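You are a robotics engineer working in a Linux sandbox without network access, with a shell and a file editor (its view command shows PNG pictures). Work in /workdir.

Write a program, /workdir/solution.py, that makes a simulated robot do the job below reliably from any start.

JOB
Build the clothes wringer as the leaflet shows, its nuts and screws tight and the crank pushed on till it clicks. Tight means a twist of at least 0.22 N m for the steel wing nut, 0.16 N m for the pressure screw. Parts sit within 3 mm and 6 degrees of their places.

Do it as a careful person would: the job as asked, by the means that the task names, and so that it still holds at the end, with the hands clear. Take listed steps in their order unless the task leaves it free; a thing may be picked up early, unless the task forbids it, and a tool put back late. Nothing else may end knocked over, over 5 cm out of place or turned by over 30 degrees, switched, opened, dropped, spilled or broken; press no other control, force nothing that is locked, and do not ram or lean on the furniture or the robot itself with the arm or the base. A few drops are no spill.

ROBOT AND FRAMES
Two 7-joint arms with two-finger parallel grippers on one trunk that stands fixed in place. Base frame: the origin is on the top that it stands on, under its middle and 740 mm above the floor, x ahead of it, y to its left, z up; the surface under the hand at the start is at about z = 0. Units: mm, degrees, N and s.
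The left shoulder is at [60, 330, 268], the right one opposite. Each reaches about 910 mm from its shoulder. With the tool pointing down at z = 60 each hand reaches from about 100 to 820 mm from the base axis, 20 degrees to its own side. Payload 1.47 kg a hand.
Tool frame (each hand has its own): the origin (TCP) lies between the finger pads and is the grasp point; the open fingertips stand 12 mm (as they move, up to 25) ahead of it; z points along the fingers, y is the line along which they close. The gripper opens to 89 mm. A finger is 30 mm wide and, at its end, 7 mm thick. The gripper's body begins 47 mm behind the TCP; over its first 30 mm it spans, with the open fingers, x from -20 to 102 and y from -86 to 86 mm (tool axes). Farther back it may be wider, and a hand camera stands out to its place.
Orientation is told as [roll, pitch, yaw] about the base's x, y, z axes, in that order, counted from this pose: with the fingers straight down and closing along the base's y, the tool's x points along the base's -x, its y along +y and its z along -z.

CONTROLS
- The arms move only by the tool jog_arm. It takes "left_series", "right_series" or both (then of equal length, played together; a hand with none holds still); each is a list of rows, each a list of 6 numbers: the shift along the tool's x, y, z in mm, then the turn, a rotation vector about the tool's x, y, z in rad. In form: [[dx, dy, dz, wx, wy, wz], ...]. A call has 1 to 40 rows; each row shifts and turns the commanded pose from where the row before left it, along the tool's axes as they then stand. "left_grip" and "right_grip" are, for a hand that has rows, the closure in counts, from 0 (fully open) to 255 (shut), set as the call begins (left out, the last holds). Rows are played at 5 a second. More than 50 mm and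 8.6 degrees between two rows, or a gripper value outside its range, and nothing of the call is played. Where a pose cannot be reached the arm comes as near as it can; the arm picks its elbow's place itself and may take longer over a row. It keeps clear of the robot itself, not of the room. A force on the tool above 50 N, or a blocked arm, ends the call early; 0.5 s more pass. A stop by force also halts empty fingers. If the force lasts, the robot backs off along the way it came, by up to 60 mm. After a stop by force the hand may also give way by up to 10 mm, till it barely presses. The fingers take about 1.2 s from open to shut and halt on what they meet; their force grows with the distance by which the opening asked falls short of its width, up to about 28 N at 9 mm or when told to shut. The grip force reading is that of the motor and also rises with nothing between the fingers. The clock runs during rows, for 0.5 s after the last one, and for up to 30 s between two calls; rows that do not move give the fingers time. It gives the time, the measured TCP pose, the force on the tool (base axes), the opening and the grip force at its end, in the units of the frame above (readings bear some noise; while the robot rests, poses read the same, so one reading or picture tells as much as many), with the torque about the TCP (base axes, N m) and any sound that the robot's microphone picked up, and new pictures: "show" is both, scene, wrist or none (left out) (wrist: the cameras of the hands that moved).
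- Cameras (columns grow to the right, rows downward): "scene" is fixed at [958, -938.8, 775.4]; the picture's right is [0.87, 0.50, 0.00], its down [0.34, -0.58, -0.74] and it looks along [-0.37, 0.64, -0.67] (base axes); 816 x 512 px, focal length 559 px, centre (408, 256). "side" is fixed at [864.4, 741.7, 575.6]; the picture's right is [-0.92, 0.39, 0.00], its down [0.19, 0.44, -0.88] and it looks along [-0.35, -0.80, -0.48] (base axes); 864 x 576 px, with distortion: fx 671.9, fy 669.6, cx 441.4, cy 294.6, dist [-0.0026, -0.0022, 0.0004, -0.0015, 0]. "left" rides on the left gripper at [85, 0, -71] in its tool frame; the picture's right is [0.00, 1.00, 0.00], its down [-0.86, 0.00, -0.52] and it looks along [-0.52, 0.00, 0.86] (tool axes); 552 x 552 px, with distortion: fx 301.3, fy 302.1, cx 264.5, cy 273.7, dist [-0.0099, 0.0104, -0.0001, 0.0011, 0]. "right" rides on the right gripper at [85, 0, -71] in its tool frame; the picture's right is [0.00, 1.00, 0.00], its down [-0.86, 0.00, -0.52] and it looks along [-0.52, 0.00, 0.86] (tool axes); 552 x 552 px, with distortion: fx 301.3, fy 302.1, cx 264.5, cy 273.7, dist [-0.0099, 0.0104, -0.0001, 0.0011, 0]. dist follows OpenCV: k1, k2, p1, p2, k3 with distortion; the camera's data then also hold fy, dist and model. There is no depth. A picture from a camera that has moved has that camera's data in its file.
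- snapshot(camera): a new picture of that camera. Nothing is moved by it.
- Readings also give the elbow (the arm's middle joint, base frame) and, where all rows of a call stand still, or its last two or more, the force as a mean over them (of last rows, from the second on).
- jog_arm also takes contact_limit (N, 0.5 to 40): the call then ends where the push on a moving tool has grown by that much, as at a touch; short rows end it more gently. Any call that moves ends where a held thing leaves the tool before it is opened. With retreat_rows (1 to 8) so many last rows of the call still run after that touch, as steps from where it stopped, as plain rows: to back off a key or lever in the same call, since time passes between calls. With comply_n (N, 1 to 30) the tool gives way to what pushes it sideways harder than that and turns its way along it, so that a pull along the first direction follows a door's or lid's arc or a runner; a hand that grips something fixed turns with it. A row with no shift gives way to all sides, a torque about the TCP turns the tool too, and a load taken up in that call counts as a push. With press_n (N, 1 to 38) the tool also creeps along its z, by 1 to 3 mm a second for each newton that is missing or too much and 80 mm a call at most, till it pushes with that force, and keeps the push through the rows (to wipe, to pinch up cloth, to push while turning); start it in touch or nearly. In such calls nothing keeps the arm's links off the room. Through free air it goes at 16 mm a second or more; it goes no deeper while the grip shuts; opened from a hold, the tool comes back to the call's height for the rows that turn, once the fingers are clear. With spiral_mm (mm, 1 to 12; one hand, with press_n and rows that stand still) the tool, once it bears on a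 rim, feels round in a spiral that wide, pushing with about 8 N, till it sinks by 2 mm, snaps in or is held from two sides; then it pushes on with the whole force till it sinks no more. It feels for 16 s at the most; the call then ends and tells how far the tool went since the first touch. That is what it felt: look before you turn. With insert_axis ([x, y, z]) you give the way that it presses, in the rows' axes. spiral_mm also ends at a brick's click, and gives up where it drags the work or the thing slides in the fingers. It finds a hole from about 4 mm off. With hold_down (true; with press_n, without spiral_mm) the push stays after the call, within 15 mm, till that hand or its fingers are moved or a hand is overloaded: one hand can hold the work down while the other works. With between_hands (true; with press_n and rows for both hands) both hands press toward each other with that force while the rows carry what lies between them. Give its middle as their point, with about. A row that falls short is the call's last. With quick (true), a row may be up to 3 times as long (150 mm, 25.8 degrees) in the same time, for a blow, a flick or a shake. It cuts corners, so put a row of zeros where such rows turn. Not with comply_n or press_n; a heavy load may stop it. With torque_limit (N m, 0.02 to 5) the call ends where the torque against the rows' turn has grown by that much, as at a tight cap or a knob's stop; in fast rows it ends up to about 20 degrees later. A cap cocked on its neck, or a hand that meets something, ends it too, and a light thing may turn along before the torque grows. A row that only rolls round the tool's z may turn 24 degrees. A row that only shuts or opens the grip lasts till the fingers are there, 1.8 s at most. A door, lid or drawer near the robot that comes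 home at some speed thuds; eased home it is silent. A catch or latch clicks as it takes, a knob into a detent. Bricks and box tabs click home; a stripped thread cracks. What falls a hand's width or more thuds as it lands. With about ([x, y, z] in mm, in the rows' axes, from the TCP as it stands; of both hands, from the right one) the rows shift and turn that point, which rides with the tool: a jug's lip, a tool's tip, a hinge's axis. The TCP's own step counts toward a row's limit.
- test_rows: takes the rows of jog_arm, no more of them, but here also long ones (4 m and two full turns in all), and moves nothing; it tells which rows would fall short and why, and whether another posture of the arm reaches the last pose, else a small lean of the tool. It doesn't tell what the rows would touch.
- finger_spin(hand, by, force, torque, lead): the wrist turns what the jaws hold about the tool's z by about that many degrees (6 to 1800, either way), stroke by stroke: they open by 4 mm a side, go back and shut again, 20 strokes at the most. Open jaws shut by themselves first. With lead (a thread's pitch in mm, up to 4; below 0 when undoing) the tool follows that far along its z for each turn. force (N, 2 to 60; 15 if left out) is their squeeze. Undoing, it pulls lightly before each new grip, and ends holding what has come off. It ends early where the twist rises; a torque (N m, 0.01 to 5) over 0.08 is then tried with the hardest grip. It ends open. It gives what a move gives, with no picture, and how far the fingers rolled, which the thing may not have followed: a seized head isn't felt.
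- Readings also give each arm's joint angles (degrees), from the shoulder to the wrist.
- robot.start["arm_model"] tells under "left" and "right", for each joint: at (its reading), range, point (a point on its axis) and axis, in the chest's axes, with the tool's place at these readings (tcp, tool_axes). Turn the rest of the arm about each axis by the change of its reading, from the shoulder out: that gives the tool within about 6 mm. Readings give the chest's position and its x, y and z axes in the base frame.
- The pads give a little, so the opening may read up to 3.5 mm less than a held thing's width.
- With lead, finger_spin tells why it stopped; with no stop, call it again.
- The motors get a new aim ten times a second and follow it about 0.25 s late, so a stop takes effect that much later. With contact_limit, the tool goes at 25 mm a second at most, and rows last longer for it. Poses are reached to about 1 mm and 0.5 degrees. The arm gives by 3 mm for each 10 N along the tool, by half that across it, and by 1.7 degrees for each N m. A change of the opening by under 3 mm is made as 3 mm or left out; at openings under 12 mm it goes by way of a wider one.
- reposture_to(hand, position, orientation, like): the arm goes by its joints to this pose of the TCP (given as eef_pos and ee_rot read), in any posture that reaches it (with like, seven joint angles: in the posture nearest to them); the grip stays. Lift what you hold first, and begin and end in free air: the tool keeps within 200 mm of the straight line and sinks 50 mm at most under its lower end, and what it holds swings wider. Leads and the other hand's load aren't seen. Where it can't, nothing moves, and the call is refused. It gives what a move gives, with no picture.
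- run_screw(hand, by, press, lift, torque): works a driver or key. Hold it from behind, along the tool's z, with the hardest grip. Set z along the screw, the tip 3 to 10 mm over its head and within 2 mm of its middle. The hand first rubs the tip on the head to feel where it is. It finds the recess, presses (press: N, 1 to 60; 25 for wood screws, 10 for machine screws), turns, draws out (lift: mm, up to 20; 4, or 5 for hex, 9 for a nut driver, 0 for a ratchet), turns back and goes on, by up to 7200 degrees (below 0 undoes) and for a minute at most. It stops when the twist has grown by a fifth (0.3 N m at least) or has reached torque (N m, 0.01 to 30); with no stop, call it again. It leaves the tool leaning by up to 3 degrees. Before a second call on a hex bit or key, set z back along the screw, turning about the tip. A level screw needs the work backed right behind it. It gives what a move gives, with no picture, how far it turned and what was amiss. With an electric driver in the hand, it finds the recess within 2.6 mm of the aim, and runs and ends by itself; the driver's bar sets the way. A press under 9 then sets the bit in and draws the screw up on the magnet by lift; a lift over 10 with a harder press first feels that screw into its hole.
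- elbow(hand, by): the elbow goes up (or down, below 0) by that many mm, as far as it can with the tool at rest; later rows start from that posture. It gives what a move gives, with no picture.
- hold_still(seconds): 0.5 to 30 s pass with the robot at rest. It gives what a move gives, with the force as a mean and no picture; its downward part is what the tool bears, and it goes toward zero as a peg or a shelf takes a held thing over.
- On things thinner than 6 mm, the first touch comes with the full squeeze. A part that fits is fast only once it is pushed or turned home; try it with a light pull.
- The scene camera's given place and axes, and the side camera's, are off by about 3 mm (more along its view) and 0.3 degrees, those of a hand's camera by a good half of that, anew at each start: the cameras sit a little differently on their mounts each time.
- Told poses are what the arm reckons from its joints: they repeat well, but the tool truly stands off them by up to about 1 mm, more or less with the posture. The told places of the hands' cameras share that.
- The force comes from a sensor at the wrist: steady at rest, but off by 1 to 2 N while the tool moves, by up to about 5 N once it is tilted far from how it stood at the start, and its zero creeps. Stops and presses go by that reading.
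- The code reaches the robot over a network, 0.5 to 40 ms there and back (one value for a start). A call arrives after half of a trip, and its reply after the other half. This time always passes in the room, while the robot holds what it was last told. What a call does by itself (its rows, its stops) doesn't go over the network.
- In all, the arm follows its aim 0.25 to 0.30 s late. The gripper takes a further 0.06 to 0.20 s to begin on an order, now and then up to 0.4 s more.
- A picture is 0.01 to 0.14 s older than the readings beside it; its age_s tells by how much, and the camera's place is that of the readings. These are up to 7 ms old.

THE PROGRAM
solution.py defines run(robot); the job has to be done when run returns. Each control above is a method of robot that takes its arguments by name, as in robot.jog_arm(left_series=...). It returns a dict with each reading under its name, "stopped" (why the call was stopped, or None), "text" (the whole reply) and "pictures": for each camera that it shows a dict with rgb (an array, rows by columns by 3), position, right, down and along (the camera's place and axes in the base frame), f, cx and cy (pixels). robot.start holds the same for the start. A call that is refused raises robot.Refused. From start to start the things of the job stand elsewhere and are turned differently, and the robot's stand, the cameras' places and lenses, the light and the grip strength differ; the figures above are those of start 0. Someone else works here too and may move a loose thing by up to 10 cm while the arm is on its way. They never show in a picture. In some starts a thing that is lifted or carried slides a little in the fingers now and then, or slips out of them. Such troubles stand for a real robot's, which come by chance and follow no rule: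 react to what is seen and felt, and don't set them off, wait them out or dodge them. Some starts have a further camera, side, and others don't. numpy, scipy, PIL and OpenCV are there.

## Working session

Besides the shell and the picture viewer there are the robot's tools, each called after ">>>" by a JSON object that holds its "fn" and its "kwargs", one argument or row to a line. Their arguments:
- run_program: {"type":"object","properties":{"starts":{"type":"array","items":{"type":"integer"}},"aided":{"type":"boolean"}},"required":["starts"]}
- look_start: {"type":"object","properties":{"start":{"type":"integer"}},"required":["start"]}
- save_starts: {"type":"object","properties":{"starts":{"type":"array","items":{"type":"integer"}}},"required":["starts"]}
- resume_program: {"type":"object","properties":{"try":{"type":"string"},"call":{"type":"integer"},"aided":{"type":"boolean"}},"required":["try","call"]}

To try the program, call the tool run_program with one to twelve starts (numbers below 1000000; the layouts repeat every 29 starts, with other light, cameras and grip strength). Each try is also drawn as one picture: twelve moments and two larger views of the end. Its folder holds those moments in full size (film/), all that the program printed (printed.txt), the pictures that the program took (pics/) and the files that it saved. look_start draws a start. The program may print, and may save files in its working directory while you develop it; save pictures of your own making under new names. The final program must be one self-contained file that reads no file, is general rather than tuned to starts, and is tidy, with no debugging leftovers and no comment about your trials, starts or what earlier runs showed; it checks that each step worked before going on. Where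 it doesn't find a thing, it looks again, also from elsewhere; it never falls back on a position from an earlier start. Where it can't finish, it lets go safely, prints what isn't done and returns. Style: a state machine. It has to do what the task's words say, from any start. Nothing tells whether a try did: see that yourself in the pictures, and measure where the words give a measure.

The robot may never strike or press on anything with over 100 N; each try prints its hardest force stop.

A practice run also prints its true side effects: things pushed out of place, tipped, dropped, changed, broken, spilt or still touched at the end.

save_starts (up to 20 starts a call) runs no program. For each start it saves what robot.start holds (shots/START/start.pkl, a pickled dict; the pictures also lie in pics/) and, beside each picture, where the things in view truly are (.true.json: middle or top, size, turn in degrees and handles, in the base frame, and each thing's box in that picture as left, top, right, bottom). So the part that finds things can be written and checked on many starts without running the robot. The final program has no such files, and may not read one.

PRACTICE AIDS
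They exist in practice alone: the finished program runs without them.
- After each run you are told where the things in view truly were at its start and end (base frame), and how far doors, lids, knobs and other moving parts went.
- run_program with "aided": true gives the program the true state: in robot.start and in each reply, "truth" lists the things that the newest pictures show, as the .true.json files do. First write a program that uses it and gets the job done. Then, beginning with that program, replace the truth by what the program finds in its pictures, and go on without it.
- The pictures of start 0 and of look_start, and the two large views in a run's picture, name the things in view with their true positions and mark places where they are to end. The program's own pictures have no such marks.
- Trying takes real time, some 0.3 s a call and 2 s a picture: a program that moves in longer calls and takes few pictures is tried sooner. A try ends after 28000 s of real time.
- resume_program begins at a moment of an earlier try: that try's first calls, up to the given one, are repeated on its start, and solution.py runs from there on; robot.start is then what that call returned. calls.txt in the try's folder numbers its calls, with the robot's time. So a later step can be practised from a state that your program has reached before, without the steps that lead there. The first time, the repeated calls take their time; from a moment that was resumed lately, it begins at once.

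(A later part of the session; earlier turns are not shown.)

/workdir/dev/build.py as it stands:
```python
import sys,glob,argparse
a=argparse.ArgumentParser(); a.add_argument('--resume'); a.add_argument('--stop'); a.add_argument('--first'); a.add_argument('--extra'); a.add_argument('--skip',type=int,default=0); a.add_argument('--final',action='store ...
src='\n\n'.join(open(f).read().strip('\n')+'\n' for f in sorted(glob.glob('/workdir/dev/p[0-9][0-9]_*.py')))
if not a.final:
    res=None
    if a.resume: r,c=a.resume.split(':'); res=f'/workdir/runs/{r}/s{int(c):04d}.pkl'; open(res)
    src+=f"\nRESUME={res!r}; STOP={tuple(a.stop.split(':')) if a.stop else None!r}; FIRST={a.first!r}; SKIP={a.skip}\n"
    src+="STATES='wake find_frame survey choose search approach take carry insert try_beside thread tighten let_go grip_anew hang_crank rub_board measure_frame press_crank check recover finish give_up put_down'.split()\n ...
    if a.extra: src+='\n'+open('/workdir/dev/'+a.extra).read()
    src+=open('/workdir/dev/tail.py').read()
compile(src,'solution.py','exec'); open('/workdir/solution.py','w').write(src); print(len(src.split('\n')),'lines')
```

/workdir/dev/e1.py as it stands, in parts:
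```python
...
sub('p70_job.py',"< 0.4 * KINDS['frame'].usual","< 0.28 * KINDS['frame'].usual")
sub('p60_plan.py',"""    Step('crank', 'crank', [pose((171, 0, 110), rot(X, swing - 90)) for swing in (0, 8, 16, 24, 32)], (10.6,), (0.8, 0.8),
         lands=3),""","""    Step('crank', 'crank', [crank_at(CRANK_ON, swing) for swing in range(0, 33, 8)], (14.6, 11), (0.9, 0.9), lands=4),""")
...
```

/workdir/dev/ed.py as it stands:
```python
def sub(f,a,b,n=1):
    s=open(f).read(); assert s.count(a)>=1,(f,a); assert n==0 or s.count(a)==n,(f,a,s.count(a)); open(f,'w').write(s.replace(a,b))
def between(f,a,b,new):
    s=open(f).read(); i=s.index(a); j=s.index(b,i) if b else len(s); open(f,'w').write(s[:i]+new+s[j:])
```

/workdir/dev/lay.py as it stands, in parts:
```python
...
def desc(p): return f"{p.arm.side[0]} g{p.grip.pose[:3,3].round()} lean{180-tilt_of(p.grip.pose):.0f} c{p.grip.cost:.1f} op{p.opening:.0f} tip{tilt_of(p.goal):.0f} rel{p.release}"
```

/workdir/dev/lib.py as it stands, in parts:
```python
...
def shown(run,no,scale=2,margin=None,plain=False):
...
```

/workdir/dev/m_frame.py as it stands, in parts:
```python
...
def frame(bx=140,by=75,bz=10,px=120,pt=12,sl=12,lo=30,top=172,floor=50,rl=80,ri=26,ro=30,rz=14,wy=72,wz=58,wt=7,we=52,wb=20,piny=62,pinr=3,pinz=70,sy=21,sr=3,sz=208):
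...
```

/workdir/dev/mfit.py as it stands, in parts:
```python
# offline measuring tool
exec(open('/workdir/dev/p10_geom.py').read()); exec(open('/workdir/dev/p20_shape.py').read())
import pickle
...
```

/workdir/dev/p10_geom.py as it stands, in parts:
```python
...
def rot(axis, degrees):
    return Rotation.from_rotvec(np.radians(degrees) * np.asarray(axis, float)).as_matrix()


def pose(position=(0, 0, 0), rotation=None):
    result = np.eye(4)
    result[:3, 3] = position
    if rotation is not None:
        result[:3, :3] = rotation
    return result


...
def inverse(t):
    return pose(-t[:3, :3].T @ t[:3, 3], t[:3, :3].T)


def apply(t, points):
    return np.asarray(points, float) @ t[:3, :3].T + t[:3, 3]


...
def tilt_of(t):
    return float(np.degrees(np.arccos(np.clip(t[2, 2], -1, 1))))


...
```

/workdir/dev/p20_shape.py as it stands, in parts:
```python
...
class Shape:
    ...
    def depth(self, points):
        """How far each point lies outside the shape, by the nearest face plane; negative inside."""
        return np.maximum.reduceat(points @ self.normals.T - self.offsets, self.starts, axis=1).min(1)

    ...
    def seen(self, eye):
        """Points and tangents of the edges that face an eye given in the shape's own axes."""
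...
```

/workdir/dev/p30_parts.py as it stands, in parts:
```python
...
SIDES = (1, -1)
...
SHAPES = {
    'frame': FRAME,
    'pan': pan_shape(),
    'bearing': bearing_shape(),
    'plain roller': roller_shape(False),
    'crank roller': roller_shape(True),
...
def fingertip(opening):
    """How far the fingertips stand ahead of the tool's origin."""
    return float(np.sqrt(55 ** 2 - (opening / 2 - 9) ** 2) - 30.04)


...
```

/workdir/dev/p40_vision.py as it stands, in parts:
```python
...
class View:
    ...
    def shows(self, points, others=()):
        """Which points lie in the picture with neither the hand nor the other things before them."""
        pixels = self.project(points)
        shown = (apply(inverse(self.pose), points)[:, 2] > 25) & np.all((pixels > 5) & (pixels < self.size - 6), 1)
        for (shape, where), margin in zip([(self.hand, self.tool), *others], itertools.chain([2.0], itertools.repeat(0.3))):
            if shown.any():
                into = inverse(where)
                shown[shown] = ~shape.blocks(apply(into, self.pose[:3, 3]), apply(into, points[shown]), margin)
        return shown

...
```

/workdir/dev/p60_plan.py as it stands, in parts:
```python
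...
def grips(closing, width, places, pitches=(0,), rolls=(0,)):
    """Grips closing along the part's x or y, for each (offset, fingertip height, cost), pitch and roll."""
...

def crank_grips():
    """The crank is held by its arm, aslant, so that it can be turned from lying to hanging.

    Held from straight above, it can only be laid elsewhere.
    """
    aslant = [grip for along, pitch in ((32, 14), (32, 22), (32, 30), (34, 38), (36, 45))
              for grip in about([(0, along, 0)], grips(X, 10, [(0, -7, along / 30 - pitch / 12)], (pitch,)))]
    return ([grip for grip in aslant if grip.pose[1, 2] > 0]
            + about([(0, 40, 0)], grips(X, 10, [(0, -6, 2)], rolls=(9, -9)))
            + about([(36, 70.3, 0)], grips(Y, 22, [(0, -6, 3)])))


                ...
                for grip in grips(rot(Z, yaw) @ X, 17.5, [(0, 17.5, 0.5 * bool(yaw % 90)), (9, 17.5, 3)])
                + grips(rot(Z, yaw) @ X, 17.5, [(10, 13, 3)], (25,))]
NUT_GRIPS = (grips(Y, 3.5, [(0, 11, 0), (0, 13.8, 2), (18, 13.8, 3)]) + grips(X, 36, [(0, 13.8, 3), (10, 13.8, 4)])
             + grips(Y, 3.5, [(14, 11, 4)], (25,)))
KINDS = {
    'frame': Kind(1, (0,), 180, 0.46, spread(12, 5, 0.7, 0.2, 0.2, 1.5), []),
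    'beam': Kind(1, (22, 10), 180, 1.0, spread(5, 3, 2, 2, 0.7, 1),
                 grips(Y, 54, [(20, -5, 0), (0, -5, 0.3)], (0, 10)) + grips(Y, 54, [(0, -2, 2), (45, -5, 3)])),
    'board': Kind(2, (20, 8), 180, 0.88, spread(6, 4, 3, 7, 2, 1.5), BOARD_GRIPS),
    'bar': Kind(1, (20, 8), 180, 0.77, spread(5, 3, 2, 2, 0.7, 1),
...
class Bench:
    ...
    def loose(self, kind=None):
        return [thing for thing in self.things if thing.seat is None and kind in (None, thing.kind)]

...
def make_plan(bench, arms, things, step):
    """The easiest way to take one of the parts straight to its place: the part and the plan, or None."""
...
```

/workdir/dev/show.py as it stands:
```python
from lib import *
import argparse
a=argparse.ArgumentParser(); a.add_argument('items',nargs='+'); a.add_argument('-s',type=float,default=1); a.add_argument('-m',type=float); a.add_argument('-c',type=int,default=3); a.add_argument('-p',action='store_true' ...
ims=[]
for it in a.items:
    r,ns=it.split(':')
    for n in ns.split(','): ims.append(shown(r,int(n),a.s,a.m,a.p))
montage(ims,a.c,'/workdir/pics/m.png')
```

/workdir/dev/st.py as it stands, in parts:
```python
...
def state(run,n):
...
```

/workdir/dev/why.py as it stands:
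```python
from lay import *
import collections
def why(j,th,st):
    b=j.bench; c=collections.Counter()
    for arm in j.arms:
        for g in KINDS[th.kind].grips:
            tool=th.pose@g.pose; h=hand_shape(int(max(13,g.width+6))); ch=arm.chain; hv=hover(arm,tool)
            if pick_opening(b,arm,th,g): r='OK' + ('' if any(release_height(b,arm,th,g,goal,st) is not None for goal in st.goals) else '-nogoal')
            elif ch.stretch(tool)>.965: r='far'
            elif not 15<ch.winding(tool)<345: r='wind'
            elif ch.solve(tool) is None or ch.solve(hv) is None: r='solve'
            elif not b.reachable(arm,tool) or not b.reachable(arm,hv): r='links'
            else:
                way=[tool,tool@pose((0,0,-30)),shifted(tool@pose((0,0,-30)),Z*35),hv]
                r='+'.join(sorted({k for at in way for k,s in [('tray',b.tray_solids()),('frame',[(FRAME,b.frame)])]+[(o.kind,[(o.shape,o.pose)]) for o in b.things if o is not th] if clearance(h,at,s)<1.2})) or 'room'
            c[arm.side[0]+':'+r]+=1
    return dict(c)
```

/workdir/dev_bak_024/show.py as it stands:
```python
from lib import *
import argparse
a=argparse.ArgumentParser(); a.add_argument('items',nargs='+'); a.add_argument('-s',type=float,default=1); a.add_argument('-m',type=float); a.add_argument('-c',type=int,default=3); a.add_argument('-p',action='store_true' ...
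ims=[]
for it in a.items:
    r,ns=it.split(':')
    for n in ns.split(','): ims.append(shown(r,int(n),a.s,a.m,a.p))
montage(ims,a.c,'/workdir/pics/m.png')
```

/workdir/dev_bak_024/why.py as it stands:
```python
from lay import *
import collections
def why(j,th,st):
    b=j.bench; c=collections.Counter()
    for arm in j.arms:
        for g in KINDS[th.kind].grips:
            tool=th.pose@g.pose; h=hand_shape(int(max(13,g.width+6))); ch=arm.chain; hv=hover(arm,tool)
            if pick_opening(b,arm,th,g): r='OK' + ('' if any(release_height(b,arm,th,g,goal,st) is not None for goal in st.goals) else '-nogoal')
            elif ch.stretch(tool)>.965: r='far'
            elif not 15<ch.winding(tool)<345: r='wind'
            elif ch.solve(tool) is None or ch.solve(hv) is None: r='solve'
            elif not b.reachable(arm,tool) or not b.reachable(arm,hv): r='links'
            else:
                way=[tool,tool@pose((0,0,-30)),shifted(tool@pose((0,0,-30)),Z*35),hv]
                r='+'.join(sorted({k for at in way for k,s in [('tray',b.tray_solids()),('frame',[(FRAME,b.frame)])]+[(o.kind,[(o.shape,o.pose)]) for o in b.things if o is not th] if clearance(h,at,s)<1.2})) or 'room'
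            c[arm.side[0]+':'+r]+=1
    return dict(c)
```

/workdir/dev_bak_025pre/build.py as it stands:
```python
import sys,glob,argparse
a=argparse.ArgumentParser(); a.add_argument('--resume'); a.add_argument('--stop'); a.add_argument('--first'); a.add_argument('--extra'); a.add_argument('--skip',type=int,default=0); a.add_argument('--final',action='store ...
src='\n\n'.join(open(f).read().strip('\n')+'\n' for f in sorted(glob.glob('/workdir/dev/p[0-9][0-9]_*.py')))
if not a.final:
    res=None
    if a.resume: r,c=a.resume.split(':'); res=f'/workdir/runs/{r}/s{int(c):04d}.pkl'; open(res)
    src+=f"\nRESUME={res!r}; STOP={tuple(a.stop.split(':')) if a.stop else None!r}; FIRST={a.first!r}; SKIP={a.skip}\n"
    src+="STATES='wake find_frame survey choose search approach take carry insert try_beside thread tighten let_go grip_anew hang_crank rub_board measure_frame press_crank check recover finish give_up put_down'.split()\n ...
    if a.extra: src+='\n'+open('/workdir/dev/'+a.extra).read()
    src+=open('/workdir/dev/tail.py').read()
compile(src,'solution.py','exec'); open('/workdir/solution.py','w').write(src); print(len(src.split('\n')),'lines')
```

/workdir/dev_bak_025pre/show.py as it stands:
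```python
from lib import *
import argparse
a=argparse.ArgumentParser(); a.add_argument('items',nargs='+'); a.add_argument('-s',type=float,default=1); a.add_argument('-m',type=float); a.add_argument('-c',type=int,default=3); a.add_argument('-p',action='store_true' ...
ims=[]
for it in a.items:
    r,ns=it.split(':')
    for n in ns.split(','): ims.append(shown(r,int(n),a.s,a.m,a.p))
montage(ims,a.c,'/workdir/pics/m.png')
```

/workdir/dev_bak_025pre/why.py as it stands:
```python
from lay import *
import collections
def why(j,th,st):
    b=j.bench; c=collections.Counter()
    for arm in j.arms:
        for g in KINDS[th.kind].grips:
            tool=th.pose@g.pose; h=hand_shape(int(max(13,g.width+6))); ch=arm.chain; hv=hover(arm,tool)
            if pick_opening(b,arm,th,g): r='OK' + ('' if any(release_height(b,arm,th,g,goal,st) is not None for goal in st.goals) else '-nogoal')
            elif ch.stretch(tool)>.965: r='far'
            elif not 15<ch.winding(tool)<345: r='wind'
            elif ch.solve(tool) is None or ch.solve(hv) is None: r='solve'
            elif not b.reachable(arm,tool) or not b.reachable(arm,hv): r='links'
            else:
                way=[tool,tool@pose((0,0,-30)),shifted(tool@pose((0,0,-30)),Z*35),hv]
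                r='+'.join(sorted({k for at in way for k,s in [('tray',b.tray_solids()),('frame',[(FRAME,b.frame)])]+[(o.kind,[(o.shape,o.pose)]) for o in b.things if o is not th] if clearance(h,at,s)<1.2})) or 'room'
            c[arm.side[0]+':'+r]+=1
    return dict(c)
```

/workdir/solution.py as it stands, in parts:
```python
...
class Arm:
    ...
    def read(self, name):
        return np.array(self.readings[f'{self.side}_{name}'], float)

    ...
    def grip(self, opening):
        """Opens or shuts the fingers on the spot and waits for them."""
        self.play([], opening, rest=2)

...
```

```bash
cd /workdir/dev; cat > t76.py <<'EOF'
from lib import *
import collections
for kind,sort in KINDS.items():
    sh=SHAPES[kind]; seen=collections.OrderedDict()
    for g in sort.grips:
        tip=fingertip(g.width); xs,zs=np.meshgrid(np.arange(-15,15.1,.5),np.arange(tip-32,tip+.01,.5)); area=[]; ext=[]
        for s in SIDES:
            y=s*(g.width/2-min(1.0,g.width/4)); P=np.c_[xs.ravel(),np.full(xs.size,y),zs.ravel()]
            m=sh.depth(apply(g.pose,P))<0; area.append(m.sum()/4); ext.append((np.ptp(P[m,0]),np.ptp(P[m,2])) if m.any() else (0,0))
        key=(g.width,round(g.cost*10)//10,round(180-tilt_of(g.pose)),round(min(area)),tuple(np.min(ext,0).tolist()))
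        seen.setdefault(key,[]).append(g)
    print(kind)
    for k,v in seen.items():
        if k[3]<70: print('   w,cost,lean,area,ext',k,len(v),v[0].pose[:3,3].round(1),v[0].pose[:3,2].round(2))
EOF
python t76.py
```

```text
frame
beam
board
bar
crank roller
plain roller
pan
crank
saddle
   w,cost,lean,area,ext (8, 2, 0, 55, (5.0, 9.5)) 8 [ 0.   0.  27.7] [ 0.  0. -1.]
   w,cost,lean,area,ext (8, 3, 0, 55, (5.0, 9.5)) 16 [ 0.  10.  27.7] [ 0.  0. -1.]
bearing
   w,cost,lean,area,ext (33, 2, 0, 69, (12.0, 5.0)) 4 [ 0.  15.  28.9] [ 0.  0. -1.]
   w,cost,lean,area,ext (38, 2, 0, 45, (30.0, 8.5)) 2 [ 0.  0. 25.] [ 0.  0. -1.]
   w,cost,lean,area,ext (38, 3, 0, 32, (3.0, 8.5)) 4 [-15.   0.  25.] [ 0.  0. -1.]
   w,cost,lean,area,ext (38, 3, 0, 28, (30.0, 5.0)) 2 [ 0.   0.  28.5] [ 0.  0. -1.]
screw
nut
   w,cost,lean,area,ext (3.5, 2, 0, 46, (30.0, 5.0)) 2 [ 0.   0.  38.3] [ 0.  0. -1.]
   w,cost,lean,area,ext (3.5, 3, 0, 37, (8.0, 5.0)) 4 [-18.    0.   38.3] [ 0.  0. -1.]
   w,cost,lean,area,ext (36, 3, 0, 19, (3.0, 5.0)) 2 [ 0.  0. 38.] [ 0.  0. -1.]
   w,cost,lean,area,ext (36, 4, 0, 19, (3.0, 5.0)) 4 [ 0. 10. 38.] [ 0.  0. -1.]
   w,cost,lean,area,ext (3.5, 6, 25, 8, (6.0, 1.5)) 4 [-3.7  0.  39.7] [-0.42  0.   -0.91]
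   w,cost,lean,area,ext (3.5, 6, 25, 12, (5.5, 2.5)) 4 [-24.3   0.   39.7] [ 0.42  0.   -0.91]
spring
   w,cost,lean,area,ext (17.5, 0, 0, 42, (6.0, 6.0)) 4 [ 0.   0.  42.5] [ 0.  0. -1.]
   w,cost,lean,area,ext (17.5, 3, 0, 42, (6.0, 6.0)) 8 [ 0.   9.  42.5] [ 0.  0. -1.]
   w,cost,lean,area,ext (17.5, 5, 25, 60, (10.0, 9.5)) 8 [ 0.  -0.5 42.2] [ 0.    0.42 -0.91]
   w,cost,lean,area,ext (17.5, 5, 25, 3, (3.0, 1.0)) 8 [ 0.  20.5 42.2] [ 0.   -0.42 -0.91]
   w,cost,lean,area,ext (17.5, 0, 0, 36, (5.0, 6.0)) 8 [ 0.   0.  42.5] [ 0.  0. -1.]
   w,cost,lean,area,ext (17.5, 3, 0, 36, (5.0, 6.0)) 16 [-4.5  7.8 42.5] [ 0.  0. -1.]
   w,cost,lean,area,ext (17.5, 5, 25, 53, (9.0, 9.0)) 16 [ 0.3 -0.5 42.2] [-0.21  0.37 -0.91]
   w,cost,lean,area,ext (17.5, 5, 25, 2, (2.5, 0.5)) 16 [-10.3  17.8  42.2] [ 0.21 -0.37 -0.91]
```

```bash
cd /workdir/dev; cat > e80.py <<'EOF'
from ed import *
f='p60_plan.py'
sub(f,"""def crank_grips():""",'''def reaching(closing, width, offset, height, cost):
    """Grips that come in aslant from one side, for a part that stands close to a taller one."""
    return [grip for grip in grips(closing, width, [(offset, height, cost)], (25,))
            if np.linalg.norm(grip.pose[:2, 3]) > offset]


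def crank_grips():''')
sub(f,"+ grips(rot(Z, yaw) @ X, 17.5, [(10, 13, 3)], (25,))]","+ reaching(rot(Z, yaw) @ X, 17.5, 8, 6, 3)]")
sub(f,"+ grips(Y, 3.5, [(14, 11, 4)], (25,)))","+ reaching(Y, 3.5, 14, 6, 4))")
f='p40_vision.py'
sub(f,"""        for (shape, where), margin in zip([(self.hand, self.tool), *others], itertools.chain([2.0], itertools.repeat(0.3))):
            if shown.any():
                into = inverse(where)
""","""        for shape, where in [(self.hand, self.tool), *others]:
            if shown.any():
                into, margin = inverse(where), 2.0 if shape is self.hand else 0.3
""")
s=open('p10_geom.py').read()
open('p10_geom.py','w').write('''"""Builds the clothes wringer in the leaflet's order, with two arms and the cameras on their hands.

The parts are found by fitting solid models of them to the edges in the pictures. Each one is measured
again in the hand, brought to its place, put in by feel and looked at afterwards. The class Job at the
end of the file is the state machine. Lengths are in mm, angles in degrees, forces in N and torques in N m.
"""
'''+s)
EOF
python e80.py; python t76.py | sed -n '/^nut/,$p'; python build.py --final; awk 'length>120{print FILENAME": "FNR}' ../solution.py; python -m pyflakes ../solution.py 2>&1 | head; python - <<'EOF'
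import re,ast
s=open('/workdir/solution.py').read(); t=ast.parse(s)
names=[n.name for n in ast.walk(t) if isinstance(n,(ast.FunctionDef,ast.ClassDef))]+[x.id for n in t.body if isinstance(n,ast.Assign) for tg in n.targets for x in ast.walk(tg) if isinstance(x,ast.Name)]
print([n for n in set(names) if len(re.findall(r'\b'+n+r'\b',s))<2])
for f in ast.walk(t):
    if isinstance(f,ast.FunctionDef):
        st={x.id for x in ast.walk(f) if isinstance(x,ast.Name) and isinstance(x.ctx,ast.Store)}|{a.arg for a in f.args.args}; ld={x.id for x in ast.walk(f) if isinstance(x,ast.Name) and isinstance(x.ctx,ast.Load)}
        if st-ld-{'_','self'}: print(f.name,st-ld-{'_','self'})
EOF
```

```text
nut
   w,cost,lean,area,ext (3.5, 2, 0, 46, (30.0, 5.0)) 2 [ 0.   0.  38.3] [ 0.  0. -1.]
   w,cost,lean,area,ext (3.5, 3, 0, 37, (8.0, 5.0)) 4 [-18.    0.   38.3] [ 0.  0. -1.]
   w,cost,lean,area,ext (36, 3, 0, 19, (3.0, 5.0)) 2 [ 0.  0. 38.] [ 0.  0. -1.]
   w,cost,lean,area,ext (36, 4, 0, 19, (3.0, 5.0)) 4 [ 0. 10. 38.] [ 0.  0. -1.]
   w,cost,lean,area,ext (3.5, 6, 25, 47, (8.0, 7.0)) 4 [-24.3   0.   34.7] [ 0.42  0.   -0.91]
spring
   w,cost,lean,area,ext (17.5, 0, 0, 42, (6.0, 6.0)) 4 [ 0.   0.  42.5] [ 0.  0. -1.]
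   w,cost,lean,area,ext (17.5, 3, 0, 42, (6.0, 6.0)) 8 [ 0.   9.  42.5] [ 0.  0. -1.]
   w,cost,lean,area,ext (17.5, 5, 25, 52, (9.0, 8.0)) 8 [ 0.  18.5 35.2] [ 0.   -0.42 -0.91]
   w,cost,lean,area,ext (17.5, 0, 0, 36, (5.0, 6.0)) 8 [ 0.   0.  42.5] [ 0.  0. -1.]
   w,cost,lean,area,ext (17.5, 3, 0, 36, (5.0, 6.0)) 16 [-4.5  7.8 42.5] [ 0.  0. -1.]
   w,cost,lean,area,ext (17.5, 5, 25, 46, (8.0, 8.0)) 16 [-9.3 16.1 35.2] [ 0.21 -0.37 -0.91]
2117 lines
python3.13: No module named pyflakes
[]
outline {'eye', 'spacing'}
edges {'spacing'}
```

```bash
cd /workdir/dev; python - <<'EOF'
from why import *
j=state('025_start4',51); b=j.bench; th=b.loose('pan')[0]; st=j.todo[0]; print(th.pose[:3,3], b.frame[:3,3])
print(why(j,th,st)); f=make_plan(b,j.arms,[th],st); print(f and desc(f[1]))
EOF
python show.py 025_start8:38,49 -p -s 1
```

```text
Traceback (most recent call last):
  File "<stdin>", line 2, in <module>
IndexError: list index out of range
Traceback (most recent call last):
  File "/workdir/dev/show.py", line 7, in <module>
    for n in ns.split(','): ims.append(shown(r,int(n),a.s,a.m,a.p))
                                       ~~~~~^^^^^^^^^^^^^^^^^^^^^^
  File "/workdir/dev/lib.py", line 19, in shown
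    v=view(run,no); im=cv2.resize(v.rgb.clip(0,255).astype(np.uint8),None,fx=scale,fy=scale,interpolation=cv2.INTER_CUBIC); al=[]
  File "/workdir/dev/lib.py", line 16, in view
    d=pickle.load(open(f'/workdir/runs/{run}/v{no:04d}.pkl','rb')); return View(d['pic'],d['opening'],d['mount'],d.get('shift',np.eye(4)))
                  ~~~~^^^^^^^^^^^^^^^^^^^^^^^^^^^^^^^^^^^^^^^^^^^
FileNotFoundError: [Errno 2] No such file or directory: '/workdir/runs/025_start8/v0038.pkl'
```

```bash
cd /workdir/dev; python - <<'EOF'
from why import *
j=state('025_start4',51); b=j.bench; print([t.kind for t in b.things])
j=state('025_start4',46); b=j.bench; th=b.loose('pan')[0]; th.pose=b.frame@j.plan.goal; st=j.todo[0]; print(th.pose[:3,3], b.frame[:3,3])
print(why(j,th,st)); f=make_plan(b,j.arms,[th],st); print(f and desc(f[1]))
EOF
(cd ../runs/025_start8; echo v00[2-5]*.pkl); cat show.py
```

```text
['beam', 'board', 'bar', 'crank roller', 'plain roller', 'crank', 'saddle', 'saddle', 'bearing', 'bearing', 'screw', 'screw', 'nut', 'nut', 'spring', 'spring', 'board']
[ 315.48 -427.13   10.  ] [ 465.48 -227.13   -0.02]
{'l:far': 54, 'r:tray': 22, 'r:solve': 24, 'r:OK-nogoal': 7, 'r:OK': 1}
r g[-26.   0.  28.] lean10 c1.8 op56 tip0 rel0.0
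v0020.pkl v0022.pkl v0024.pkl v0026.pkl v0029.pkl v0031.pkl v0039.pkl v0042.pkl v0044.pkl v0052.pkl v0055.pkl v0057.pkl
from lib import *
import argparse
a=argparse.ArgumentParser(); a.add_argument('items',nargs='+'); a.add_argument('-s',type=float,default=1); a.add_argument('-m',type=float); a.add_argument('-c',type=int,default=3); a.add_argument('-p',action='store_true'); a=a.parse_args()
ims=[]
for it in a.items:
    r,ns=it.split(':')
    for n in ns.split(','): ims.append(shown(r,int(n),a.s,a.m,a.p))
montage(ims,a.c,'/workdir/pics/m.png')
```

```bash
cd /workdir/dev; python show.py 025_start8:39,52 -p -s 1.3 -c 2; python build.py --extra x4.py; cat x4.py; python fake.py 1 | tail -2
```

```text
2275 lines
T_MAX = 2600
END ('finish', None) calls 518 t 924.1000000000575 real 51
```

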